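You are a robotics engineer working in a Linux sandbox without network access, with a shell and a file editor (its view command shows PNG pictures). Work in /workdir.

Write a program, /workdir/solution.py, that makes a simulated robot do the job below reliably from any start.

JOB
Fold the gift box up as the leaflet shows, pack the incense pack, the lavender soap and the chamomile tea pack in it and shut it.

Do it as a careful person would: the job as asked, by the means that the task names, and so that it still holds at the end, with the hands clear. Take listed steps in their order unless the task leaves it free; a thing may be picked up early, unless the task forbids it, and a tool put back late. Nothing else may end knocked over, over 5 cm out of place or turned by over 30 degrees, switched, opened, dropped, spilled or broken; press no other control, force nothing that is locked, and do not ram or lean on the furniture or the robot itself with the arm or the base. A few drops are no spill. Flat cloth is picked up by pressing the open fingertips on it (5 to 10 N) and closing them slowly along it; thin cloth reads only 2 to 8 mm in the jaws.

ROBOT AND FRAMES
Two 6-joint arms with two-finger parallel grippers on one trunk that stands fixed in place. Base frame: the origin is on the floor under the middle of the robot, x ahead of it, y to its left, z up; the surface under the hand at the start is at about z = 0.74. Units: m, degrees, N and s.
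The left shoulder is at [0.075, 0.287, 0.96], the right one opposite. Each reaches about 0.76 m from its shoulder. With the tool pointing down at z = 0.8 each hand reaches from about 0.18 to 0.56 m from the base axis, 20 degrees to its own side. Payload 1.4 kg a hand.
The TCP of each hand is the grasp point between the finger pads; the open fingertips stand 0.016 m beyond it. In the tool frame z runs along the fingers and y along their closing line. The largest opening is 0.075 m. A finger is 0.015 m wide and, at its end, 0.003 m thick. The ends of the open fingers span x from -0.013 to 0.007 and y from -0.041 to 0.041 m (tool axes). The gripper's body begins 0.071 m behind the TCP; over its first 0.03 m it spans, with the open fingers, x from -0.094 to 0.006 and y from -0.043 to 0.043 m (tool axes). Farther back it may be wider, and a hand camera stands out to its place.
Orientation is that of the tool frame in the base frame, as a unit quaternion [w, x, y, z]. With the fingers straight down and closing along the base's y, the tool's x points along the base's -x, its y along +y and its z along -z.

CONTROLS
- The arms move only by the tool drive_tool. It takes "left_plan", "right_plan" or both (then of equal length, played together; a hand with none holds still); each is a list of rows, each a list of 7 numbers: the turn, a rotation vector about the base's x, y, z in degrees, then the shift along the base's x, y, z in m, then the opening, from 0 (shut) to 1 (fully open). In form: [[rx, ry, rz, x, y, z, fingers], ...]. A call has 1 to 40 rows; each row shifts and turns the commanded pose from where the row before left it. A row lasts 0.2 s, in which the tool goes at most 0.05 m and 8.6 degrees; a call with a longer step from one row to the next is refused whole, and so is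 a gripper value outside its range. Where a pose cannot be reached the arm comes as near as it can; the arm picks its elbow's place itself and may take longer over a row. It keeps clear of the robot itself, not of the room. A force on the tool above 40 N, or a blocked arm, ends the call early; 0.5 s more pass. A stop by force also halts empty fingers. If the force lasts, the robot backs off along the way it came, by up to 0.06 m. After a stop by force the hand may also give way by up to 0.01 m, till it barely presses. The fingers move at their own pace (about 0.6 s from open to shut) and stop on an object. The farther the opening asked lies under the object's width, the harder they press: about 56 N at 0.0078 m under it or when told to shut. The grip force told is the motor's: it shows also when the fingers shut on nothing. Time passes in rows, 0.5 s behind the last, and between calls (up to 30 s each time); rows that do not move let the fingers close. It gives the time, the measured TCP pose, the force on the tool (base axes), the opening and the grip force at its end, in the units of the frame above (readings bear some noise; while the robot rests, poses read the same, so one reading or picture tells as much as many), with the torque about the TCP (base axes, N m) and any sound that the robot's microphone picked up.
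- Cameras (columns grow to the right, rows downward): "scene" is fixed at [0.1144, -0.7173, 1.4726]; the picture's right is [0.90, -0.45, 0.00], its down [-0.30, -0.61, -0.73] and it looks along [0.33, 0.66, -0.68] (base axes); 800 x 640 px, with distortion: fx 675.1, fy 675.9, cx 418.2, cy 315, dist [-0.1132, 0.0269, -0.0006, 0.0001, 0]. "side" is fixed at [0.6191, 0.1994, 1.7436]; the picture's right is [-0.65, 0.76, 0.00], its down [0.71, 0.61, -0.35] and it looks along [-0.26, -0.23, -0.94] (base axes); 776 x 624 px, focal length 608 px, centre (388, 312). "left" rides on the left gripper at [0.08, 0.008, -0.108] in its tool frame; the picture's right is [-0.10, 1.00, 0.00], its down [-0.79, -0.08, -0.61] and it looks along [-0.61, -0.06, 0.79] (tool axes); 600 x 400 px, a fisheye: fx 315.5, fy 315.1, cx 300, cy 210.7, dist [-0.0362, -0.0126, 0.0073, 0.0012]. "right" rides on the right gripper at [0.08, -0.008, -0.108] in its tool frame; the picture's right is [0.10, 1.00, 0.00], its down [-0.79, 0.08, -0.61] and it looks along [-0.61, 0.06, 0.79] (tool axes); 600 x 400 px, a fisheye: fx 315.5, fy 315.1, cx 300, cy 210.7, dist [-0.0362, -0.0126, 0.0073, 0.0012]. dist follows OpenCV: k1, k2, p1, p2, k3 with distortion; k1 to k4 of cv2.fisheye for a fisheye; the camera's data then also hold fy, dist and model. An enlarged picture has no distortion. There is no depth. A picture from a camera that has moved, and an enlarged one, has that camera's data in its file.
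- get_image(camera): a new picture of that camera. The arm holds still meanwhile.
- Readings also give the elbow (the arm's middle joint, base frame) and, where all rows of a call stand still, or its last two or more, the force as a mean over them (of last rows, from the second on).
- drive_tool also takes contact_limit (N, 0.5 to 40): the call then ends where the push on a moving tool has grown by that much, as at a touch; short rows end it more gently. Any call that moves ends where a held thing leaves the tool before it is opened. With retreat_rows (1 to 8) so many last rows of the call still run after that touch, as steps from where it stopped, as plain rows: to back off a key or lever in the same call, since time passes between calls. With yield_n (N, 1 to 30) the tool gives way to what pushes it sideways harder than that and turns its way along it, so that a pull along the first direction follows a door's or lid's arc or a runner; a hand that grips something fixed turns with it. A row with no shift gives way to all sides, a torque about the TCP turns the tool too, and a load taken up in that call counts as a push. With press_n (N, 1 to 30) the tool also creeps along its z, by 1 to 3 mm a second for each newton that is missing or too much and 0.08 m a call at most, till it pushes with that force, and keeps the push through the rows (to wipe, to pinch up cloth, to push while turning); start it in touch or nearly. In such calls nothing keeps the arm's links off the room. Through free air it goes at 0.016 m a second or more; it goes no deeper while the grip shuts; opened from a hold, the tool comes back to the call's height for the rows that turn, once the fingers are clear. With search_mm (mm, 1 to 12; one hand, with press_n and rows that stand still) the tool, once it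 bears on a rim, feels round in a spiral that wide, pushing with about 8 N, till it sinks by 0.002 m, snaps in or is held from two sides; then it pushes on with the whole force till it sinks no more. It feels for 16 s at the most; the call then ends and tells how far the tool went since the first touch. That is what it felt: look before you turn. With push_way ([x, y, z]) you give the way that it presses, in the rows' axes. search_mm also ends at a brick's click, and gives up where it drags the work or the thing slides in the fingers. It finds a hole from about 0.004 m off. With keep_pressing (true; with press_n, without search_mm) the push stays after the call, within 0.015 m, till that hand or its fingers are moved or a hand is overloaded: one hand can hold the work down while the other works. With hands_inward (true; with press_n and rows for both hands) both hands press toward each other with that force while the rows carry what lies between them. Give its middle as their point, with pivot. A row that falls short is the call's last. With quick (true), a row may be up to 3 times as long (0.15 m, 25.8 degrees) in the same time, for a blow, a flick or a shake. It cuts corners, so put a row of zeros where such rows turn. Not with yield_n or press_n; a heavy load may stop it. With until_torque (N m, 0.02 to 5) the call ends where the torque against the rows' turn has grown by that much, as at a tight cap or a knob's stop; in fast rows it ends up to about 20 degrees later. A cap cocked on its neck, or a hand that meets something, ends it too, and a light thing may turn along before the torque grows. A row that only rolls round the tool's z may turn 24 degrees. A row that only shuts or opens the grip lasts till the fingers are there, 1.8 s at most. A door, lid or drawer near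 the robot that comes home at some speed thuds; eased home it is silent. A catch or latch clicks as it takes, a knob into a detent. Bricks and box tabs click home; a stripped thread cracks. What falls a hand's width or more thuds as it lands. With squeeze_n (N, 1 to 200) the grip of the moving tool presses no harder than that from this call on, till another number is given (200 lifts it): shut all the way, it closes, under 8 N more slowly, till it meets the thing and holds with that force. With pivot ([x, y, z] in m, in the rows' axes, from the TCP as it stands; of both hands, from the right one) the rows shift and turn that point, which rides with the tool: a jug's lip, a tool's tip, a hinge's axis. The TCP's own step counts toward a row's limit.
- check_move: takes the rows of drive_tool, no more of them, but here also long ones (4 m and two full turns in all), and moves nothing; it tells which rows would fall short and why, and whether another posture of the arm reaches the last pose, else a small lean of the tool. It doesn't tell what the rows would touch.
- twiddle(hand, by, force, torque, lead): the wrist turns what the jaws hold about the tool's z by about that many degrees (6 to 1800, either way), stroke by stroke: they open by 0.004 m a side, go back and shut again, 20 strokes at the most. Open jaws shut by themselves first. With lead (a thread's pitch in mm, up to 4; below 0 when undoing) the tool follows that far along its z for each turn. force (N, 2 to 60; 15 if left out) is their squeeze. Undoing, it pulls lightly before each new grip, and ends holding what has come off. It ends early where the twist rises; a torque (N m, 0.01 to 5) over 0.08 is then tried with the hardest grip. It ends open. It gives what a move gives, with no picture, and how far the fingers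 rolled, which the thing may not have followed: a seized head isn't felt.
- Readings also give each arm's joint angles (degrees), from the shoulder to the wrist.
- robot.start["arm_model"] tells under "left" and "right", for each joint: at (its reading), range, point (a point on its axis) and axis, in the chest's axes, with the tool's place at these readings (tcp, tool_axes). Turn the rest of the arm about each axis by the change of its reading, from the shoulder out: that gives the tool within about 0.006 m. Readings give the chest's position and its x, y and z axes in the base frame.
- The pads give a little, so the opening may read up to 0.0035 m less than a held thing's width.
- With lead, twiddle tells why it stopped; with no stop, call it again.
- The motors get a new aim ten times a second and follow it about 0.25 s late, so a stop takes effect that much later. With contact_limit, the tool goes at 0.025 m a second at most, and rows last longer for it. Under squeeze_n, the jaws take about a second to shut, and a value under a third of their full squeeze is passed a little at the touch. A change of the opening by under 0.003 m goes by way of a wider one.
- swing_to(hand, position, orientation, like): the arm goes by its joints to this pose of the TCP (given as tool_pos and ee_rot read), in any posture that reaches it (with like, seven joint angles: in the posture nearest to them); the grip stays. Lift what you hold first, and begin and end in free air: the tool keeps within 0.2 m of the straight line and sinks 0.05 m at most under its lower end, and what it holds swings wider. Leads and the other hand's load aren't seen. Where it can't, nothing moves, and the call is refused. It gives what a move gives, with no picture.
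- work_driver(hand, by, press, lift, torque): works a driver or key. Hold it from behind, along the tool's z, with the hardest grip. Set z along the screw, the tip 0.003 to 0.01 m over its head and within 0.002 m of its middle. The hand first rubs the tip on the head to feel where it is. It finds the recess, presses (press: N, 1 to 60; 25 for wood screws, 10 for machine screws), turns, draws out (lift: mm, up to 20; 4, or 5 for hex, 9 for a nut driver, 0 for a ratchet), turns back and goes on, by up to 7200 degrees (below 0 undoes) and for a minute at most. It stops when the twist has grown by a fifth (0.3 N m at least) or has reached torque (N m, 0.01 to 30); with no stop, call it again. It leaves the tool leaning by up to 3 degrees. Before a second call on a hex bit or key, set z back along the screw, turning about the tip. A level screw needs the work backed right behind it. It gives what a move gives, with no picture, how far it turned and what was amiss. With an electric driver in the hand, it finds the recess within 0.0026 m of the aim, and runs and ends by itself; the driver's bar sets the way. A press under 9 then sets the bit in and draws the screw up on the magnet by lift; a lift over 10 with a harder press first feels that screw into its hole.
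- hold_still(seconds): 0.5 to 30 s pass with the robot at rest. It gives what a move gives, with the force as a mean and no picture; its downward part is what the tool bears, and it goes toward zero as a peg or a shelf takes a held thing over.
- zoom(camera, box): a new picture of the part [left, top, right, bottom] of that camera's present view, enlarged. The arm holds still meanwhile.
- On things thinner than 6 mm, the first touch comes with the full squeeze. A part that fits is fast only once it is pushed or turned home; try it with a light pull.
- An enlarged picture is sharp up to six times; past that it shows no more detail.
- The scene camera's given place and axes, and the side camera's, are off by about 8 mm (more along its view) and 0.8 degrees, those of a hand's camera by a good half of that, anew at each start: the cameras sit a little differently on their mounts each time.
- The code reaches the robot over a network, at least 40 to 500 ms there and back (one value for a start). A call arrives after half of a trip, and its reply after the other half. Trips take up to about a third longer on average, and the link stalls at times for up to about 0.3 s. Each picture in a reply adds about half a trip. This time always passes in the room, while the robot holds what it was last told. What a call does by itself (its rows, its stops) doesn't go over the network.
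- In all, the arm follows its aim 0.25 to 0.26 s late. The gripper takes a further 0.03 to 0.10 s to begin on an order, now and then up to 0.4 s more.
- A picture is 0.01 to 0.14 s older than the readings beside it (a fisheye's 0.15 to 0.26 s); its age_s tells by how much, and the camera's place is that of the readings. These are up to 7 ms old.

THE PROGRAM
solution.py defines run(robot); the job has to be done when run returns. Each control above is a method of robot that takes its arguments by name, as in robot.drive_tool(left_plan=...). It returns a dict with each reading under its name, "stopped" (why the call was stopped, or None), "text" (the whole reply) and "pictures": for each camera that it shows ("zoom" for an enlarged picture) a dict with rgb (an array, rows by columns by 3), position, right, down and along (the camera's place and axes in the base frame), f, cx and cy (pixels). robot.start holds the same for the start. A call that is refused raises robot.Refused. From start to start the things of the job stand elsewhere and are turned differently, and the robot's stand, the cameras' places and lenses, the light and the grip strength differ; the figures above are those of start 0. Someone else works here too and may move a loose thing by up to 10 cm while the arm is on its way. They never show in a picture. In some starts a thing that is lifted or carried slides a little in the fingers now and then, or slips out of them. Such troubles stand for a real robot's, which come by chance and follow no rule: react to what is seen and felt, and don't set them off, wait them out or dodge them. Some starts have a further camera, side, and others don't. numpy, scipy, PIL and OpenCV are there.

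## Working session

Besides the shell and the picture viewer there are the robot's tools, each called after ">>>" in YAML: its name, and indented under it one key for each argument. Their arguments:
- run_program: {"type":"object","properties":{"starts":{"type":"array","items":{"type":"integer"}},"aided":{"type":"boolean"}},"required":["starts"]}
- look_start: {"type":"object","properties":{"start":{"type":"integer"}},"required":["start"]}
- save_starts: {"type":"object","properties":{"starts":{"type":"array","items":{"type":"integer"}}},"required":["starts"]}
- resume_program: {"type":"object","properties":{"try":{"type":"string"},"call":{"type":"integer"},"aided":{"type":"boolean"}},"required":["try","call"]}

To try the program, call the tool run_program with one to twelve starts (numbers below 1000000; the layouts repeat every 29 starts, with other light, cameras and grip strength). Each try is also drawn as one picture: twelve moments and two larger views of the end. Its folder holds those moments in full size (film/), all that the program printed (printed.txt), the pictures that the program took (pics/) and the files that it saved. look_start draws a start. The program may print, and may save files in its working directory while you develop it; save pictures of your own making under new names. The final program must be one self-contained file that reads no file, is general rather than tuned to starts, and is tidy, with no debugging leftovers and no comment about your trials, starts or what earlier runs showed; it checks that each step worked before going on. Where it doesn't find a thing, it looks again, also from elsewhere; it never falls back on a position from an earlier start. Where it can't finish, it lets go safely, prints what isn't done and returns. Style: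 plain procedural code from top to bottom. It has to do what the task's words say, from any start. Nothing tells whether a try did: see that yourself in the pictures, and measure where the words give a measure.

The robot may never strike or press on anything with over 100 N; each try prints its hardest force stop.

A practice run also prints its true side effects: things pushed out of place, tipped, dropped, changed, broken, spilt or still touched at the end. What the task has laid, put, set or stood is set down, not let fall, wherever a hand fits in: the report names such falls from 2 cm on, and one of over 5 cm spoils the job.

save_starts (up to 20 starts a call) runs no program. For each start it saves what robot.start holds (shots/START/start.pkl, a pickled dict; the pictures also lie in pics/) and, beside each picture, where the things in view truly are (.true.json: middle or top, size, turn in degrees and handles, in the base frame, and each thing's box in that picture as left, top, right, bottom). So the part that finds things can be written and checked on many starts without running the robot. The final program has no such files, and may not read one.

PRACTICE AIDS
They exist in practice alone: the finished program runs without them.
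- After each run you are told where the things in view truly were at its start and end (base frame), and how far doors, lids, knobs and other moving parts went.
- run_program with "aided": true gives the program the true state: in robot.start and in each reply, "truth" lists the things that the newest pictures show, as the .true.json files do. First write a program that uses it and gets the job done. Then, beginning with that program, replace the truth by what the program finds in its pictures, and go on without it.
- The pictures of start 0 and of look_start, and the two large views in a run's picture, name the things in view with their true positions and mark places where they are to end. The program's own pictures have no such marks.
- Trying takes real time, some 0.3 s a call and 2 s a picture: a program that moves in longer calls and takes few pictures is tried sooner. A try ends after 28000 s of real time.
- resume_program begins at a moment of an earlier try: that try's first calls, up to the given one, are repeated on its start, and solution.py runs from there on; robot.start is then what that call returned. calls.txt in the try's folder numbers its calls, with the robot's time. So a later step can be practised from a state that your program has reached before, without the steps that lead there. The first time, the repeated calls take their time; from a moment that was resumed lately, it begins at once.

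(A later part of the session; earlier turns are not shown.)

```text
truly, parts that move: gift box lid turns from 90 (shut) to 0 (open) degrees: 0 at the start, -1 to 94.7 on the way, 94.7 at the end; gift box lid flap turns from 90 (shut) to 0 (open) degrees: 0 at the start, -17.9 to 123.1 on the way, 85 at the end; gift box left side turns from 90 (shut) to 0 (open) degrees: 0 at the start, 0 to 146.5 on the way, 89.6 at the end; gift box left back ear turns from 90 (shut) to 0 (open) degrees: 0 at the start, -24.7 to 148.8 on the way, 89.4 at the end; gift box left lid wing turns from 90 (shut) to 0 (open) degrees: 0 at the start, 0 to 150.1 on the way, 87.9 at the end; gift box back wall turns from 90 (shut) to 0 (open) degrees: -0 at the start, -1.7 to 90.2 on the way, 87.5 at the end; gift box right lid wing turns from 90 (shut) to 0 (open) degrees: 0 at the start, -0.5 to 153.5 on the way, 87.8 at the end; gift box left front ear turns from 90 (shut) to 0 (open) degrees: -0 at the start, -24.3 to 148.5 on the way, 89.6 at the end
The gift box is folded, packed and shut.

start 21: the program ran to its end; ended at 1031 s after 566 calls; force stops 0; side effects: none; picture: runs/083_start21/film.png
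truly, at the start (base frame, m): gift box middle [0.376, -0.166, 0.741], turned 5.0 degrees; incense pack middle [0.49, -0.442, 0.75], turned -140.0 degrees; gift box inside top [0.375, -0.165, 0.743], turned 5.0 degrees; lavender soap middle [0.218, 0.161, 0.75], turned -43.0 degrees; chamomile tea pack middle [0.486, 0.199, 0.75], turned -113.0 degrees; gift box left lid wing middle [0.251, 0.032, 0.741], turned to 0.0 degrees (shut 90.0, open 0.0); gift box lid middle [0.357, 0.039, 0.741], turned to 0.0 degrees (shut 90.0, open 0.0); gift box left back ear middle [0.251, -0.072, 0.741], turned to 0.0 degrees (shut 90.0, open 0.0); gift box lid flap middle [0.348, 0.135, 0.741], turned to 0.0 degrees (shut 90.0, open 0.0); gift box left front ear middle [0.27, -0.284, 0.741], turned to -0.0 degrees (shut 90.0, open 0.0); gift box back wall middle [0.366, -0.061, 0.741], turned to -0.0 degrees (shut 90.0, open 0.0); gift box left side middle [0.26, -0.177, 0.741], turned to 0.0 degrees (shut 90.0, open 0.0); gift box front wall middle [0.385, -0.272, 0.741], turned to -0.0 degrees (shut 90.0, open 0.0); gift box wall top middle [0.388, -0.299, 0.741], turned to -0.0 degrees (shut 90.0, open 0.0); gift box inner wall middle [0.39, -0.326, 0.741], turned to 0.0 degrees (shut 90.0, open 0.0); gift box right lid wing middle [0.461, 0.052, 0.741], turned to 0.0 degrees (shut 90.0, open 0.0)
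truly, at the end (base frame, m): gift box middle [0.378, -0.038, 0.741], turned 10.0 degrees; incense pack middle [0.369, 0.017, 0.753], turned -171.0 degrees; gift box inside top [0.377, -0.036, 0.743], turned 10.0 degrees; lavender soap middle [0.421, -0.048, 0.753], turned -80.0 degrees; chamomile tea pack middle [0.347, -0.058, 0.753], turned 100.0 degrees; gift box left front ear middle [0.33, -0.126, 0.766], turned to 89.6 degrees (shut 90.0, open 0.0); gift box wall top middle [0.391, -0.115, 0.79], turned to 79.6 degrees (shut 90.0, open 0.0); gift box front wall middle [0.392, -0.118, 0.766], turned to 89.5 degrees (shut 90.0, open 0.0); gift box inner wall middle [0.391, -0.111, 0.767], turned to 99.4 degrees (shut 90.0, open 0.0); gift box lid flap middle [0.39, -0.107, 0.764], turned to 85.2 degrees (shut 90.0, open 0.0); gift box left side middle [0.287, -0.053, 0.766], turned to 89.6 degrees (shut 90.0, open 0.0); gift box left lid wing middle [0.291, -0.048, 0.768], turned to 88.1 degrees (shut 90.0, open 0.0); gift box lid middle [0.376, -0.031, 0.787], turned to 94.5 degrees (shut 90.0, open 0.0); gift box back wall middle [0.363, 0.044, 0.766], turned to 87.5 degrees (shut 90.0, open 0.0); gift box left back ear middle [0.3, 0.029, 0.766], turned to 89.4 degrees (shut 90.0, open 0.0); gift box right back ear middle [0.428, 0.051, 0.766], turned to 89.4 degrees (shut 90.0, open 0.0)
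truly, parts that move: gift box left lid wing turns from 90 (shut) to 0 (open) degrees: 0 at the start, 0 to 151.5 on the way, 88.1 at the end; gift box lid turns from 90 (shut) to 0 (open) degrees: 0 at the start, -0.6 to 94.5 on the way, 94.5 at the end; gift box left back ear turns from 90 (shut) to 0 (open) degrees: 0 at the start, -27.8 to 148.6 on the way, 89.4 at the end; gift box lid flap turns from 90 (shut) to 0 (open) degrees: 0 at the start, -18.4 to 122.4 on the way, 85.2 at the end; gift box left front ear turns from 90 (shut) to 0 (open) degrees: -0 at the start, -27.8 to 148.8 on the way, 89.6 at the end; gift box back wall turns from 90 (shut) to 0 (open) degrees: -0 at the start, -2 to 87.5 on the way, 87.5 at the end; gift box left side turns from 90 (shut) to 0 (open) degrees: 0 at the start, 0 to 148 on the way, 89.6 at the end; gift box front wall turns from 90 (shut) to 0 (open) degrees: -0 at the start, -2.5 to 90.6 on the way, 89.5 at the end
The gift box is folded, packed and shut.

start 79: the program ran to its end; ended at 1215 s after 666 calls; force stops 1, the hardest at 40 N; side effects: none; picture: runs/083_start79/film.png
truly, at the start (base frame, m): gift box middle [0.376, -0.166, 0.741], turned 5.0 degrees; incense pack middle [0.49, -0.442, 0.75], turned -140.0 degrees; gift box inside top [0.375, -0.165, 0.743], turned 5.0 degrees; lavender soap middle [0.218, 0.161, 0.75], turned -43.0 degrees; chamomile tea pack middle [0.486, 0.199, 0.75], turned -113.0 degrees; gift box lid flap middle [0.348, 0.135, 0.741], turned to 0.0 degrees (shut 90.0, open 0.0); gift box lid middle [0.357, 0.039, 0.741], turned to 0.0 degrees (shut 90.0, open 0.0); gift box left side middle [0.26, -0.177, 0.741], turned to 0.0 degrees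 (shut 90.0, open 0.0); gift box left front ear middle [0.27, -0.284, 0.741], turned to -0.0 degrees (shut 90.0, open 0.0); gift box front wall middle [0.385, -0.272, 0.741], turned to -0.0 degrees (shut 90.0, open 0.0); gift box left lid wing middle [0.251, 0.032, 0.741], turned to 0.0 degrees (shut 90.0, open 0.0); gift box wall top middle [0.388, -0.299, 0.741], turned to -0.0 degrees (shut 90.0, open 0.0); gift box inner wall middle [0.39, -0.326, 0.741], turned to 0.0 degrees (shut 90.0, open 0.0); gift box right lid wing middle [0.461, 0.052, 0.741], turned to 0.0 degrees (shut 90.0, open 0.0); gift box back wall middle [0.366, -0.061, 0.741], turned to -0.0 degrees (shut 90.0, open 0.0); gift box left back ear middle [0.251, -0.072, 0.741], turned to 0.0 degrees (shut 90.0, open 0.0)
truly, at the end (base frame, m): gift box middle [0.378, -0.041, 0.741], turned 10.0 degrees; incense pack middle [0.37, 0.014, 0.753], turned -170.0 degrees; gift box inside top [0.378, -0.04, 0.743], turned 10.0 degrees; lavender soap middle [0.423, -0.054, 0.753], turned -80.0 degrees; gift box left front ear middle [0.331, -0.129, 0.766], turned to 89.6 degrees (shut 90.0, open 0.0); gift box wall top middle [0.392, -0.118, 0.79], turned to 79.2 degrees (shut 90.0, open 0.0); gift box front wall middle [0.393, -0.122, 0.766], turned to 89.5 degrees (shut 90.0, open 0.0); gift box inner wall middle [0.392, -0.115, 0.767], turned to 99.8 degrees (shut 90.0, open 0.0); gift box lid flap middle [0.391, -0.11, 0.765], turned to 85.2 degrees (shut 90.0, open 0.0); gift box left side middle [0.288, -0.058, 0.766], turned to 89.6 degrees (shut 90.0, open 0.0); gift box left lid wing middle [0.292, -0.052, 0.768], turned to 88.3 degrees (shut 90.0, open 0.0); gift box lid middle [0.377,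 -0.034, 0.787], turned to 94.5 degrees (shut 90.0, open 0.0); gift box back wall middle [0.364, 0.04, 0.766], turned to 87.5 degrees (shut 90.0, open 0.0); gift box left back ear middle [0.301, 0.025, 0.766], turned to 89.4 degrees (shut 90.0, open 0.0); gift box right back ear middle [0.428, 0.048, 0.766], turned to 89.4 degrees (shut 90.0, open 0.0); gift box right lid wing middle [0.464, -0.021, 0.768], turned to 87.8 degrees (shut 90.0, open 0.0)
truly, parts that move: gift box lid flap turns from 90 (shut) to 0 (open) degrees: 0 at the start, -17.7 to 123.7 on the way, 85.2 at the end; gift box lid turns from 90 (shut) to 0 (open) degrees: 0 at the start, -1.1 to 94.5 on the way, 94.5 at the end; gift box left side turns from 90 (shut) to 0 (open) degrees: 0 at the start, 0 to 145.9 on the way, 89.6 at the end; gift box left front ear turns from 90 (shut) to 0 (open) degrees: -0 at the start, -22.7 to 149.5 on the way, 89.6 at the end; gift box front wall turns from 90 (shut) to 0 (open) degrees: -0 at the start, -0.5 to 90.6 on the way, 89.5 at the end; gift box left lid wing turns from 90 (shut) to 0 (open) degrees: 0 at the start, 0 to 150.4 on the way, 88.3 at the end; gift box wall top turns from 90 (shut) to 0 (open) degrees: -0 at the start, -0.1 to 98 on the way, 79.2 at the end; gift box inner wall turns from 90 (shut) to 0 (open) degrees: 0 at the start, 0 to 109.7 on the way, 99.8 at the end
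fold the near side up: the panel side- slid out of the fingers
fold the near side up: the arm met something
The gift box is folded, packed and shut.

start 24: the program ran to its end; ended at 1108 s after 604 calls; force stops 0; side effects: none; picture: runs/083_start24/film.png
truly, at the start (base frame, m): gift box middle [0.45, -0.08, 0.741], turned -17.0 degrees; incense pack middle [0.577, -0.359, 0.75], turned -100.0 degrees; gift box inside top [0.45, -0.078, 0.743], turned -17.0 degrees; lavender soap middle [0.599, 0.369, 0.75], turned -101.0 degrees; chamomile tea pack middle [0.297, 0.207, 0.75], turned -122.0 degrees; gift box left back ear middle [0.371, 0.055, 0.741], turned to 0.0 degrees (shut 90.0, open 0.0); gift box left lid wing middle [0.412, 0.152, 0.741], turned to 0.0 degrees (shut 90.0, open 0.0); gift box left front ear middle [0.307, -0.148, 0.741], turned to -0.0 degrees (shut 90.0, open 0.0); gift box left side middle [0.34, -0.045, 0.741], turned to 0.0 degrees (shut 90.0, open 0.0); gift box front wall middle [0.418, -0.181, 0.741], turned to -0.0 degrees (shut 90.0, open 0.0); gift box wall top middle [0.41, -0.207, 0.741], turned to -0.0 degrees (shut 90.0, open 0.0); gift box inner wall middle [0.402, -0.233, 0.741], turned to 0.0 degrees (shut 90.0, open 0.0); gift box back wall middle [0.482, 0.021, 0.741], turned to -0.0 degrees (shut 90.0, open 0.0); gift box lid middle [0.512, 0.117, 0.741], turned to 0.0 degrees (shut 90.0, open 0.0); gift box lid flap middle [0.541, 0.208, 0.741], turned to 0.0 degrees (shut 90.0, open 0.0); gift box right front ear middle [0.528, -0.217, 0.741], turned to -0.0 degrees (shut 90.0, open 0.0)
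truly, at the end (base frame, m): gift box middle [0.384, -0.044, 0.741], turned 11.0 degrees; incense pack middle [0.373, 0.009, 0.753], turned -170.0 degrees; gift box inside top [0.384, -0.042, 0.743], turned 11.0 degrees; lavender soap middle [0.423, -0.049, 0.753], turned 100.0 degrees; chamomile tea pack middle [0.35, -0.065, 0.753], turned 101.0 degrees; gift box left front ear middle [0.338, -0.133, 0.766], turned to 89.6 degrees (shut 90.0, open 0.0); gift box wall top middle [0.399, -0.121, 0.79], turned to 80.1 degrees (shut 90.0, open 0.0); gift box front wall middle [0.4, -0.124, 0.766], turned to 89.5 degrees (shut 90.0, open 0.0); gift box inner wall middle [0.398, -0.117, 0.767], turned to 98.9 degrees (shut 90.0, open 0.0); gift box lid flap middle [0.398, -0.113, 0.766], turned to 85.8 degrees (shut 90.0, open 0.0); gift box left side middle [0.294, -0.061, 0.766], turned to 89.5 degrees (shut 90.0, open 0.0); gift box left lid wing middle [0.298, -0.056, 0.769], turned to 88.7 degrees (shut 90.0, open 0.0); gift box lid middle [0.383, -0.037, 0.788], turned to 93.9 degrees (shut 90.0, open 0.0); gift box back wall middle [0.369, 0.037, 0.766], turned to 87.4 degrees (shut 90.0, open 0.0); gift box left back ear middle [0.306, 0.021, 0.766], turned to 89.4 degrees (shut 90.0, open 0.0); gift box right back ear middle [0.433, 0.045, 0.766], turned to 89.4 degrees (shut 90.0, open 0.0)
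truly, parts that move: gift box left back ear turns from 90 (shut) to 0 (open) degrees: 0 at the start, -27.8 to 148.9 on the way, 89.4 at the end; gift box left lid wing turns from 90 (shut) to 0 (open) degrees: 0 at the start, 0 to 152.5 on the way, 88.7 at the end; gift box left front ear turns from 90 (shut) to 0 (open) degrees: -0 at the start, -27.8 to 148.3 on the way, 89.6 at the end; gift box left side turns from 90 (shut) to 0 (open) degrees: 0 at the start, 0 to 147.9 on the way, 89.5 at the end; gift box front wall turns from 90 (shut) to 0 (open) degrees: -0 at the start, -2.1 to 90.6 on the way, 89.5 at the end; gift box wall top turns from 90 (shut) to 0 (open) degrees: -0 at the start, -0.2 to 97.3 on the way, 80.1 at the end; gift box inner wall turns from 90 (shut) to 0 (open) degrees: 0 at the start, 0 to 110.4 on the way, 98.9 at the end; gift box back wall turns from 90 (shut) to 0 (open) degrees: -0 at the start, -1.7 to 90.5 on the way, 87.4 at the end
pack the incense pack: this hand does not reach it
The gift box is folded, packed and shut.

start 20: the program ran to its end; ended at 1290 s after 592 calls; force stops 0; side effects: none; picture: runs/083_start20/film.png
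truly, at the start (base frame, m): gift box middle [0.321, -0.186, 0.741], turned 9.0 degrees; incense pack middle [0.595, -0.372, 0.75], turned -150.0 degrees; gift box inside top [0.32, -0.184, 0.743], turned 9.0 degrees; lavender soap middle [0.536, 0.105, 0.75], turned -120.0 degrees; chamomile tea pack middle [0.446, 0.317, 0.75], turned 65.0 degrees; gift box left side middle [0.206, -0.205, 0.741], turned to 0.0 degrees (shut 90.0, open 0.0); gift box back wall middle [0.303, -0.081, 0.741], turned to -0.0 degrees (shut 90.0, open 0.0); gift box left back ear middle [0.189, -0.101, 0.741], turned to 0.0 degrees (shut 90.0, open 0.0); gift box front wall middle [0.338, -0.29, 0.741], turned to -0.0 degrees (shut 90.0, open 0.0); gift box left front ear middle [0.224, -0.311, 0.741], turned to -0.0 degrees (shut 90.0, open 0.0); gift box right side middle [0.435, -0.167, 0.741], turned to 0.0 degrees (shut 90.0, open 0.0); gift box wall top middle [0.342, -0.317, 0.741], turned to -0.0 degrees (shut 90.0, open 0.0); gift box right back ear middle [0.417, -0.063, 0.741], turned to 0.0 degrees (shut 90.0, open 0.0); gift box inner wall middle [0.347, -0.344, 0.741], turned to 0.0 degrees (shut 90.0, open 0.0); gift box lid middle [0.287, 0.018, 0.741], turned to 0.0 degrees (shut 90.0, open 0.0); gift box right front ear middle [0.452, -0.273, 0.741], turned to -0.0 degrees (shut 90.0, open 0.0)
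truly, at the end (base frame, m): gift box middle [0.381, -0.031, 0.741], turned 10.0 degrees; incense pack middle [0.369, 0.023, 0.753], turned -171.0 degrees; gift box inside top [0.381, -0.03, 0.743], turned 10.0 degrees; lavender soap middle [0.423, -0.04, 0.753], turned 101.0 degrees; chamomile tea pack middle [0.349, -0.053, 0.753], turned -80.0 degrees; gift box left front ear middle [0.333, -0.12, 0.766], turned to 89.6 degrees (shut 90.0, open 0.0); gift box wall top middle [0.395, -0.109, 0.79], turned to 81.0 degrees (shut 90.0, open 0.0); gift box front wall middle [0.395, -0.112, 0.766], turned to 89.5 degrees (shut 90.0, open 0.0); gift box inner wall middle [0.394, -0.105, 0.767], turned to 98.1 degrees (shut 90.0, open 0.0); gift box lid flap middle [0.393, -0.101, 0.765], turned to 85.3 degrees (shut 90.0, open 0.0); gift box left side middle [0.291, -0.048, 0.766], turned to 89.6 degrees (shut 90.0, open 0.0); gift box left lid wing middle [0.294, -0.042, 0.768], turned to 88.5 degrees (shut 90.0, open 0.0); gift box right front ear middle [0.456, -0.098, 0.766], turned to 89.6 degrees (shut 90.0, open 0.0); gift box back wall middle [0.366, 0.05, 0.766], turned to 87.5 degrees (shut 90.0, open 0.0); gift box left back ear middle [0.303, 0.034, 0.766], turned to 89.4 degrees (shut 90.0, open 0.0); gift box lid middle [0.38, -0.025, 0.787], turned to 94.5 degrees (shut 90.0, open 0.0)
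truly, parts that move: gift box left side turns from 90 (shut) to 0 (open) degrees: 0 at the start, 0 to 147.1 on the way, 89.6 at the end; gift box back wall turns from 90 (shut) to 0 (open) degrees: -0 at the start, -1.6 to 90.5 on the way, 87.5 at the end; gift box left back ear turns from 90 (shut) to 0 (open) degrees: 0 at the start, -26.5 to 148.8 on the way, 89.4 at the end; gift box front wall turns from 90 (shut) to 0 (open) degrees: -0 at the start, -1 to 90.6 on the way, 89.5 at the end; gift box left front ear turns from 90 (shut) to 0 (open) degrees: -0 at the start, -26 to 147.8 on the way, 89.6 at the end; gift box right side turns from 90 (shut) to 0 (open) degrees: 0 at the start, 0 to 152.5 on the way, 89.6 at the end; gift box wall top turns from 90 (shut) to 0 (open) degrees: -0 at the start, -0.2 to 97.9 on the way, 81 at the end; gift box right back ear turns from 90 (shut) to 0 (open) degrees: 0 at the start, -46.1 to 150.2 on the way, 89.4 at the end
pack the lavender soap: it slipped out of the fingers
The gift box is folded, packed and shut.

start 13: the program ran to its end; ended at 1220 s after 632 calls; force stops 0; side effects: none; picture: runs/083_start13/film.png
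truly, at the start (base frame, m): gift box middle [0.481, -0.05, 0.741], turned 163.0 degrees; incense pack middle [0.616, -0.328, 0.75], turned 11.0 degrees; gift box inside top [0.481, -0.052, 0.743], turned 163.0 degrees; lavender soap middle [0.322, 0.289, 0.75], turned 126.0 degrees; chamomile tea pack middle [0.553, 0.314, 0.75], turned -132.0 degrees; gift box right back ear middle [0.341, -0.118, 0.741], turned to 0.0 degrees (shut 90.0, open 0.0); gift box right front ear middle [0.401, 0.086, 0.741], turned to -0.0 degrees (shut 90.0, open 0.0); gift box right lid wing middle [0.321, -0.221, 0.741], turned to 0.0 degrees (shut 90.0, open 0.0); gift box right side middle [0.371, -0.017, 0.741], turned to 0.0 degrees (shut 90.0, open 0.0); gift box back wall middle [0.451, -0.152, 0.741], turned to -0.0 degrees (shut 90.0, open 0.0); gift box lid middle [0.423, -0.248, 0.741], turned to 0.0 degrees (shut 90.0, open 0.0); gift box wall top middle [0.52, 0.077, 0.741], turned to -0.0 degrees (shut 90.0, open 0.0); gift box inner wall middle [0.527, 0.103, 0.741], turned to 0.0 degrees (shut 90.0, open 0.0); gift box front wall middle [0.512, 0.051, 0.741], turned to -0.0 degrees (shut 90.0, open 0.0); gift box lid flap middle [0.395, -0.34, 0.741], turned to 0.0 degrees (shut 90.0, open 0.0); gift box left lid wing middle [0.523, -0.281, 0.741], turned to 0.0 degrees (shut 90.0, open 0.0)
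truly, at the end (base frame, m): gift box middle [0.382, 0.044, 0.741], turned 168.0 degrees; incense pack middle [0.369, -0.005, 0.753], turned -12.0 degrees; gift box inside top [0.382, 0.043, 0.743], turned 168.0 degrees; lavender soap middle [0.424, 0.052, 0.753], turned 78.0 degrees; chamomile tea pack middle [0.35, 0.067, 0.753], turned 78.0 degrees; gift box right front ear middle [0.338, 0.134, 0.766], turned to 89.6 degrees (shut 90.0, open 0.0); gift box wall top middle [0.399, 0.121, 0.79], turned to 81.1 degrees (shut 90.0, open 0.0); gift box front wall middle [0.4, 0.124, 0.766], turned to 89.5 degrees (shut 90.0, open 0.0); gift box inner wall middle [0.398, 0.117, 0.767], turned to 97.9 degrees (shut 90.0, open 0.0); gift box lid flap middle [0.397, 0.113, 0.764], turned to 85.1 degrees (shut 90.0, open 0.0); gift box right side middle [0.293, 0.064, 0.766], turned to 89.6 degrees (shut 90.0, open 0.0); gift box right lid wing middle [0.296, 0.059, 0.768], turned to 88.9 degrees (shut 90.0, open 0.0); gift box left front ear middle [0.46, 0.107, 0.766], turned to 89.6 degrees (shut 90.0, open 0.0); gift box lid middle [0.381, 0.037, 0.787], turned to 94.6 degrees (shut 90.0, open 0.0); gift box back wall middle [0.364, -0.036, 0.766], turned to 87.5 degrees (shut 90.0, open 0.0); gift box right back ear middle [0.302, -0.018, 0.766], turned to 89.4 degrees (shut 90.0, open 0.0)
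truly, parts that move: gift box right back ear turns from 90 (shut) to 0 (open) degrees: 0 at the start, -27.8 to 147.9 on the way, 89.4 at the end; gift box right front ear turns from 90 (shut) to 0 (open) degrees: -0 at the start, -27.8 to 149.3 on the way, 89.6 at the end; gift box right lid wing turns from 90 (shut) to 0 (open) degrees: 0 at the start, 0 to 151.8 on the way, 88.9 at the end; gift box right side turns from 90 (shut) to 0 (open) degrees: 0 at the start, 0 to 148 on the way, 89.6 at the end; gift box back wall turns from 90 (shut) to 0 (open) degrees: -0 at the start, -4.3 to 90.5 on the way, 87.5 at the end; gift box lid turns from 90 (shut) to 0 (open) degrees: 0 at the start, -1 to 94.6 on the way, 94.6 at the end; gift box wall top turns from 90 (shut) to 0 (open) degrees: -0 at the start, -0.1 to 97.9 on the way, 81.1 at the end; gift box inner wall turns from 90 (shut) to 0 (open) degrees: 0 at the start, 0 to 109.7 on the way, 97.9 at the end
The gift box is folded, packed and shut.

start 2: the program ran to its end; ended at 199 s after 126 calls; force stops 0; side effects: none; picture: runs/083_start2/film.png
truly, at the start (base frame, m): gift box middle [0.264, -0.024, 0.741], turned 17.0 degrees; incense pack middle [0.617, -0.342, 0.75], turned 22.0 degrees; gift box inside top [0.263, -0.023, 0.743], turned 17.0 degrees; lavender soap middle [0.484, 0.299, 0.75], turned -2.0 degrees; chamomile tea pack middle [0.359, 0.354, 0.75], turned -130.0 degrees; gift box front wall middle [0.295, -0.125, 0.741], turned to -0.0 degrees (shut 90.0, open 0.0); gift box wall top middle [0.304, -0.151, 0.741], turned to -0.0 degrees (shut 90.0, open 0.0); gift box left side middle [0.153, -0.059, 0.741], turned to 0.0 degrees (shut 90.0,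 open 0.0); gift box left front ear middle [0.186, -0.161, 0.741], turned to -0.0 degrees (shut 90.0, open 0.0); gift box inner wall middle [0.312, -0.177, 0.741], turned to -0.0 degrees (shut 90.0, open 0.0); gift box right side middle [0.374, 0.01, 0.741], turned to 0.0 degrees (shut 90.0, open 0.0); gift box right front ear middle [0.406, -0.092, 0.741], turned to -0.0 degrees (shut 90.0, open 0.0); gift box back wall middle [0.232, 0.077, 0.741], turned to -0.0 degrees (shut 90.0, open 0.0); gift box left back ear middle [0.122, 0.042, 0.741], turned to 0.0 degrees (shut 90.0, open 0.0); gift box right back ear middle [0.343, 0.111, 0.741], turned to 0.0 degrees (shut 90.0, open 0.0); gift box lid middle [0.202, 0.173, 0.741], turned to -0.0 degrees (shut 90.0, open 0.0)
truly, at the end (base frame, m): gift box middle [0.264, -0.024, 0.741], turned 17.0 degrees; incense pack middle [0.617, -0.342, 0.75], turned 22.0 degrees; gift box inside top [0.263, -0.023, 0.743], turned 17.0 degrees; lavender soap middle [0.484, 0.299, 0.75], turned -2.0 degrees; chamomile tea pack middle [0.359, 0.354, 0.75], turned -130.0 degrees; gift box right lid wing middle [0.302, 0.207, 0.741], turned to 0.0 degrees (shut 90.0, open 0.0); gift box lid flap middle [0.173, 0.264, 0.741], turned to 0.0 degrees (shut 90.0, open 0.0); gift box inner wall middle [0.312, -0.177, 0.741], turned to -0.0 degrees (shut 90.0, open 0.0); gift box lid middle [0.202, 0.173, 0.741], turned to -0.0 degrees (shut 90.0, open 0.0); gift box wall top middle [0.304, -0.151, 0.741], turned to -0.0 degrees (shut 90.0, open 0.0); gift box left front ear middle [0.186, -0.161, 0.741], turned to -0.0 degrees (shut 90.0, open 0.0); gift box front wall middle [0.295, -0.125, 0.741], turned to -0.0 degrees (shut 90.0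, open 0.0); gift box right back ear middle [0.343, 0.111, 0.741], turned to 0.0 degrees (shut 90.0, open 0.0); gift box back wall middle [0.232, 0.077, 0.741], turned to -0.0 degrees (shut 90.0, open 0.0); gift box left lid wing middle [0.101, 0.144, 0.741], turned to 0.0 degrees (shut 90.0, open 0.0); gift box right front ear middle [0.406, -0.092, 0.741], turned to -0.0 degrees (shut 90.0, open 0.0)
truly, parts that move: gift box front wall turns from 90 (shut) to 0 (open) degrees: -0 at the start, -0 to -0 on the way, -0 at the end; gift box wall top turns from 90 (shut) to 0 (open) degrees: -0 at the start, -0 to -0 on the way, -0 at the end; gift box left side turns from 90 (shut) to 0 (open) degrees: 0 at the start, 0 to 0 on the way, 0 at the end; gift box left front ear turns from 90 (shut) to 0 (open) degrees: -0 at the start, -0 to -0 on the way, -0 at the end; gift box inner wall turns from 90 (shut) to 0 (open) degrees: -0 at the start, -0 to -0 on the way, -0 at the end; gift box right side turns from 90 (shut) to 0 (open) degrees: 0 at the start, 0 to 0 on the way, 0 at the end; gift box right front ear turns from 90 (shut) to 0 (open) degrees: -0 at the start, -0 to -0 on the way, -0 at the end; gift box back wall turns from 90 (shut) to 0 (open) degrees: -0 at the start, -0 to -0 on the way, -0 at the end
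find the blank: a fingertip does not show against the card
find the blank: a fingertip does not show against the card
find the blank: a fingertip does not show against the card
find the blank: a fingertip does not show against the card
find the blank: a fingertip does not show against the card
find the blank: a fingertip does not show against the card
Not done: find the blank; clear the incense pack out of the way; clear the lavender soap out of the way; clear the chamomile tea pack out of the way; fold the far side up; fold the near side up; fold the ears in; fold and lock the front wall; raise the back wall; fold the near wing; fold the far wing; fold the flap; set the box down for packing; pack the incense pack; pack the lavender soap; pack the chamomile tea pack; shut the lid

start 6: the program ran to its end; ended at 206 s after 126 calls; force stops 0; side effects: none; picture: runs/083_start6/film.png
truly, at the start (base frame, m): gift box middle [0.309, -0.069, 0.741], turned 22.0 degrees; incense pack middle [0.638, -0.322, 0.75], turned 168.0 degrees; gift box inside top [0.309, -0.067, 0.743], turned 22.0 degrees; lavender soap middle [0.229, 0.347, 0.75], turned -73.0 degrees; chamomile tea pack middle [0.466, 0.374, 0.75], turned -74.0 degrees; gift box front wall middle [0.35, -0.166, 0.741], turned to -0.0 degrees (shut 90.0, open 0.0); gift box wall top middle [0.36, -0.192, 0.741], turned to -0.0 degrees (shut 90.0, open 0.0); gift box right side middle [0.416, -0.024, 0.741], turned to 0.0 degrees (shut 90.0, open 0.0); gift box left side middle [0.203, -0.113, 0.741], turned to 0.0 degrees (shut 90.0, open 0.0); gift box inner wall middle [0.371, -0.217, 0.741], turned to 0.0 degrees (shut 90.0, open 0.0); gift box back wall middle [0.269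, 0.029, 0.741], turned to -0.0 degrees (shut 90.0, open 0.0); gift box right front ear middle [0.457, -0.124, 0.741], turned to -0.0 degrees (shut 90.0, open 0.0); gift box right lid wing middle [0.327, 0.165, 0.741], turned to 0.0 degrees (shut 90.0, open 0.0); gift box left front ear middle [0.244, -0.212, 0.741], turned to -0.0 degrees (shut 90.0, open 0.0); gift box lid middle [0.231, 0.122, 0.741], turned to 0.0 degrees (shut 90.0, open 0.0); gift box right back ear middle [0.376, 0.073, 0.741], turned to 0.0 degrees (shut 90.0, open 0.0)
truly, at the end (base frame, m): gift box middle [0.309, -0.069, 0.741], turned 22.0 degrees; incense pack middle [0.638, -0.322, 0.75], turned 168.0 degrees; gift box inside top [0.309, -0.067, 0.743], turned 22.0 degrees; lavender soap middle [0.229, 0.347, 0.75], turned -73.0 degrees; chamomile tea pack middle [0.466, 0.374, 0.75], turned -74.0 degrees; gift box left front ear middle [0.244, -0.212, 0.741], turned to -0.0 degrees (shut 90.0, open 0.0); gift box inner wall middle [0.371, -0.217, 0.741], turned to 0.0 degrees (shut 90.0, open 0.0); gift box lid flap middle [0.194, 0.211, 0.741], turned to 0.0 degrees (shut 90.0, open 0.0); gift box wall top middle [0.36, -0.192, 0.741], turned to -0.0 degrees (shut 90.0, open 0.0); gift box right lid wing middle [0.327, 0.165, 0.741], turned to 0.0 degrees (shut 90.0, open 0.0); gift box front wall middle [0.35, -0.166, 0.741], turned to -0.0 degrees (shut 90.0, open 0.0); gift box lid middle [0.231, 0.122, 0.741], turned to 0.0 degrees (shut 90.0, open 0.0); gift box left side middle [0.203, -0.113, 0.741], turned to 0.0 degrees (shut 90.0, open 0.0); gift box right front ear middle [0.457, -0.124, 0.741], turned to -0.0 degrees (shut 90.0, open 0.0); gift box right back ear middle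 [0.376, 0.073, 0.741], turned to 0.0 degrees (shut 90.0, open 0.0); gift box left lid wing middle [0.132, 0.085, 0.741], turned to 0.0 degrees (shut 90.0, open 0.0)
truly, parts that move: gift box front wall turns from 90 (shut) to 0 (open) degrees: -0 at the start, -0 to -0 on the way, -0 at the end; gift box wall top turns from 90 (shut) to 0 (open) degrees: -0 at the start, -0 to -0 on the way, -0 at the end; gift box right side turns from 90 (shut) to 0 (open) degrees: 0 at the start, 0 to 0 on the way, 0 at the end; gift box left side turns from 90 (shut) to 0 (open) degrees: 0 at the start, 0 to 0 on the way, 0 at the end; gift box inner wall turns from 90 (shut) to 0 (open) degrees: 0 at the start, 0 to 0 on the way, 0 at the end; gift box back wall turns from 90 (shut) to 0 (open) degrees: -0 at the start, -0 to -0 on the way, -0 at the end; gift box right front ear turns from 90 (shut) to 0 (open) degrees: -0 at the start, -0 to -0 on the way, -0 at the end; gift box right lid wing turns from 90 (shut) to 0 (open) degrees: 0 at the start, 0 to 0 on the way, 0 at the end
find the blank: a fingertip does not show against the card
find the blank: a fingertip does not show against the card
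find the blank: a fingertip does not show against the card
find the blank: a fingertip does not show against the card
find the blank: a fingertip does not show against the card
find the blank: a fingertip does not show against the card
Not done: find the blank; clear the incense pack out of the way; clear the lavender soap out of the way; clear the chamomile tea pack out of the way; fold the far side up; fold the near side up; fold the ears in; fold and lock the front wall; raise the back wall; fold the near wing; fold the far wing; fold the flap; set the box down for packing; pack the incense pack; pack the lavender soap; pack the chamomile tea pack; shut the lid

start 17: the program ran to its end; ended at 1111 s after 600 calls; force stops 0; side effects: none; picture: runs/083_start17/film.png
truly, at the start (base frame, m): gift box middle [0.437, -0.092, 0.741], turned 13.0 degrees; incense pack middle [0.551, -0.36, 0.75], turned 59.0 degrees; gift box inside top [0.437, -0.091, 0.743], turned 13.0 degrees; lavender soap middle [0.644, 0.256, 0.75], turned 103.0 degrees; chamomile tea pack middle [0.477, 0.294, 0.75], turned 168.0 degrees; gift box left side middle [0.325, -0.119, 0.741], turned to 0.0 degrees (shut 90.0, open 0.0); gift box left front ear middle [0.35, -0.223, 0.741], turned to -0.0 degrees (shut 90.0, open 0.0); gift box left back ear middle [0.301, -0.016, 0.741], turned to 0.0 degrees (shut 90.0, open 0.0); gift box front wall middle [0.462, -0.195, 0.741], turned to -0.0 degrees (shut 90.0, open 0.0); gift box back wall middle [0.413, 0.011, 0.741], turned to -0.0 degrees (shut 90.0, open 0.0); gift box wall top middle [0.468, -0.222, 0.741], turned to -0.0 degrees (shut 90.0, open 0.0); gift box inner wall middle [0.474, -0.248, 0.741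], turned to 0.0 degrees (shut 90.0, open 0.0); gift box left lid wing middle [0.287, 0.087, 0.741], turned to 0.0 degrees (shut 90.0, open 0.0); gift box lid flap middle [0.368, 0.202, 0.741], turned to 0.0 degrees (shut 90.0, open 0.0); gift box lid middle [0.39, 0.108, 0.741], turned to 0.0 degrees (shut 90.0, open 0.0); gift box right side middle [0.55, -0.066, 0.741], turned to 0.0 degrees (shut 90.0, open 0.0)
truly, at the end (base frame, m): gift box middle [0.383, -0.04, 0.741], turned 12.0 degrees; incense pack middle [0.371, 0.013, 0.753], turned 11.0 degrees; gift box inside top [0.382, -0.039, 0.743], turned 12.0 degrees; lavender soap middle [0.424, -0.045, 0.753], turned 101.0 degrees; chamomile tea pack middle [0.349, -0.063, 0.753], turned 102.0 degrees; gift box left front ear middle [0.337, -0.13, 0.766], turned to 89.6 degrees (shut 90.0, open 0.0); gift box wall top middle [0.398, -0.117, 0.79], turned to 79.2 degrees (shut 90.0, open 0.0); gift box front wall middle [0.399, -0.12, 0.766], turned to 89.5 degrees (shut 90.0, open 0.0); gift box inner wall middle [0.398, -0.113, 0.767], turned to 99.8 degrees (shut 90.0, open 0.0); gift box lid flap middle [0.397, -0.109, 0.764], turned to 85.0 degrees (shut 90.0, open 0.0); gift box left side middle [0.293, -0.059, 0.766], turned to 89.6 degrees (shut 90.0, open 0.0); gift box left lid wing middle [0.296, -0.053, 0.768], turned to 88.3 degrees (shut 90.0, open 0.0); gift box right front ear middle [0.459, -0.105, 0.766], turned to 89.6 degrees (shut 90.0, open 0.0); gift box lid middle [0.381, -0.033, 0.786], turned to 94.7 degrees (shut 90.0, open 0.0); gift box back wall middle [0.366, 0.041, 0.766], turned to 87.6 degrees (shut 90.0, open 0.0); gift box left back ear middle [0.304, 0.024, 0.766],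 turned to 89.4 degrees (shut 90.0, open 0.0)
truly, parts that move: gift box left side turns from 90 (shut) to 0 (open) degrees: 0 at the start, 0 to 147.6 on the way, 89.6 at the end; gift box left front ear turns from 90 (shut) to 0 (open) degrees: -0 at the start, -27.8 to 148.8 on the way, 89.6 at the end; gift box left back ear turns from 90 (shut) to 0 (open) degrees: 0 at the start, -27.8 to 148.7 on the way, 89.4 at the end; gift box front wall turns from 90 (shut) to 0 (open) degrees: -0 at the start, -2.8 to 90.6 on the way, 89.5 at the end; gift box back wall turns from 90 (shut) to 0 (open) degrees: -0 at the start, -1.6 to 90.5 on the way, 87.6 at the end; gift box wall top turns from 90 (shut) to 0 (open) degrees: -0 at the start, -0.3 to 97.8 on the way, 79.2 at the end; gift box inner wall turns from 90 (shut) to 0 (open) degrees: 0 at the start, -0.1 to 110.1 on the way, 99.8 at the end; gift box left lid wing turns from 90 (shut) to 0 (open) degrees: 0 at the start, 0 to 151.2 on the way, 88.3 at the end
The gift box is folded, packed and shut.

start 26: the program ran to its end; ended at 1107 s after 584 calls; force stops 0; side effects: none; picture: runs/083_start26/film.png
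truly, at the start (base frame, m): gift box middle [0.385, -0.208, 0.741], turned -9.0 degrees; incense pack middle [0.551, -0.435, 0.75], turned -48.0 degrees; gift box inside top [0.385, -0.206, 0.743], turned -9.0 degrees; lavender soap middle [0.495, 0.173, 0.75], turned 139.0 degrees; chamomile tea pack middle [0.256, 0.116, 0.75], turned 162.0 degrees; gift box left front ear middle [0.255, -0.297, 0.741], turned to -0.0 degrees (shut 90.0, open 0.0); gift box left side middle [0.27, -0.191, 0.741], turned to 0.0 degrees (shut 90.0, open 0.0); gift box front wall middle [0.369, -0.313, 0.741], turned to -0.0 degrees (shut 90.0, open 0.0); gift box wall top middle [0.365, -0.34, 0.741], turned to -0.0 degrees (shut 90.0, open 0.0); gift box inner wall middle [0.361, -0.366, 0.741], turned to 0.0 degrees (shut 90.0, open 0.0); gift box left lid wing middle [0.312, 0.015, 0.741], turned to 0.0 degrees (shut 90.0, open 0.0); gift box left back ear middle [0.286, -0.087, 0.741], turned to 0.0 degrees (shut 90.0, open 0.0); gift box back wall middle [0.401, -0.104, 0.741], turned to -0.0 degrees (shut 90.0, open 0.0); gift box right front ear middle [0.483, -0.332, 0.741], turned to -0.0 degrees (shut 90.0, open 0.0); gift box right side middle [0.499, -0.225, 0.741], turned to 0.0 degrees (shut 90.0, open 0.0); gift box lid middle [0.416, -0.004, 0.741], turned to 0.0 degrees (shut 90.0, open 0.0)
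truly, at the end (base frame, m): gift box middle [0.382, -0.047, 0.741], turned 10.0 degrees; lavender soap middle [0.424, -0.057, 0.753], turned 99.0 degrees; chamomile tea pack middle [0.35, -0.069, 0.753], turned 100.0 degrees; gift box left front ear middle [0.334, -0.135, 0.766], turned to 89.6 degrees (shut 90.0, open 0.0); gift box wall top middle [0.395, -0.124, 0.79], turned to 81.0 degrees (shut 90.0, open 0.0); gift box front wall middle [0.396, -0.127, 0.766], turned to 89.5 degrees (shut 90.0, open 0.0); gift box inner wall middle [0.395, -0.12, 0.767], turned to 98.0 degrees (shut 90.0, open 0.0); gift box lid flap middle [0.394, -0.116, 0.765], turned to 85.3 degrees (shut 90.0, open 0.0); gift box left side middle [0.291, -0.063, 0.766], turned to 89.6 degrees (shut 90.0, open 0.0); gift box left lid wing middle [0.295, -0.057, 0.768], turned to 87.8 degrees (shut 90.0, open 0.0); gift box lid middle [0.38, -0.04, 0.787], turned to 94.5 degrees (shut 90.0, open 0.0); gift box back wall middle [0.367, 0.035, 0.766], turned to 87.5 degrees (shut 90.0, open 0.0); gift box left back ear middle [0.304, 0.019, 0.766], turned to 89.4 degrees (shut 90.0, open 0.0); gift box right back ear middle [0.432, 0.042, 0.766], turned to 89.4 degrees (shut 90.0, open 0.0); gift box right lid wing middle [0.467, -0.027, 0.768], turned to 89.1 degrees (shut 90.0, open 0.0); gift box right side middle [0.472, -0.03, 0.766], turned to 89.6 degrees (shut 90.0, open 0.0)
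truly, parts that move: gift box left front ear turns from 90 (shut) to 0 (open) degrees: -0 at the start, -24.6 to 148.7 on the way, 89.6 at the end; gift box left side turns from 90 (shut) to 0 (open) degrees: 0 at the start, 0 to 146.6 on the way, 89.6 at the end; gift box front wall turns from 90 (shut) to 0 (open) degrees: -0 at the start, -2.2 to 90.6 on the way, 89.5 at the end; gift box wall top turns from 90 (shut) to 0 (open) degrees: -0 at the start, -0.2 to 97.9 on the way, 81 at the end; gift box inner wall turns from 90 (shut) to 0 (open) degrees: 0 at the start, 0 to 100.1 on the way, 98 at the end; gift box left lid wing turns from 90 (shut) to 0 (open) degrees: 0 at the start, -0.3 to 153.2 on the way, 87.8 at the end; gift box left back ear turns from 90 (shut) to 0 (open) degrees: 0 at the start, -25 to 148.4 on the way, 89.4 at the end; gift box back wall turns from 90 (shut) to 0 (open) degrees: -0 at the start, -2.1 to 89.5 on the way, 87.5 at the end
The gift box is folded, packed and shut.
```

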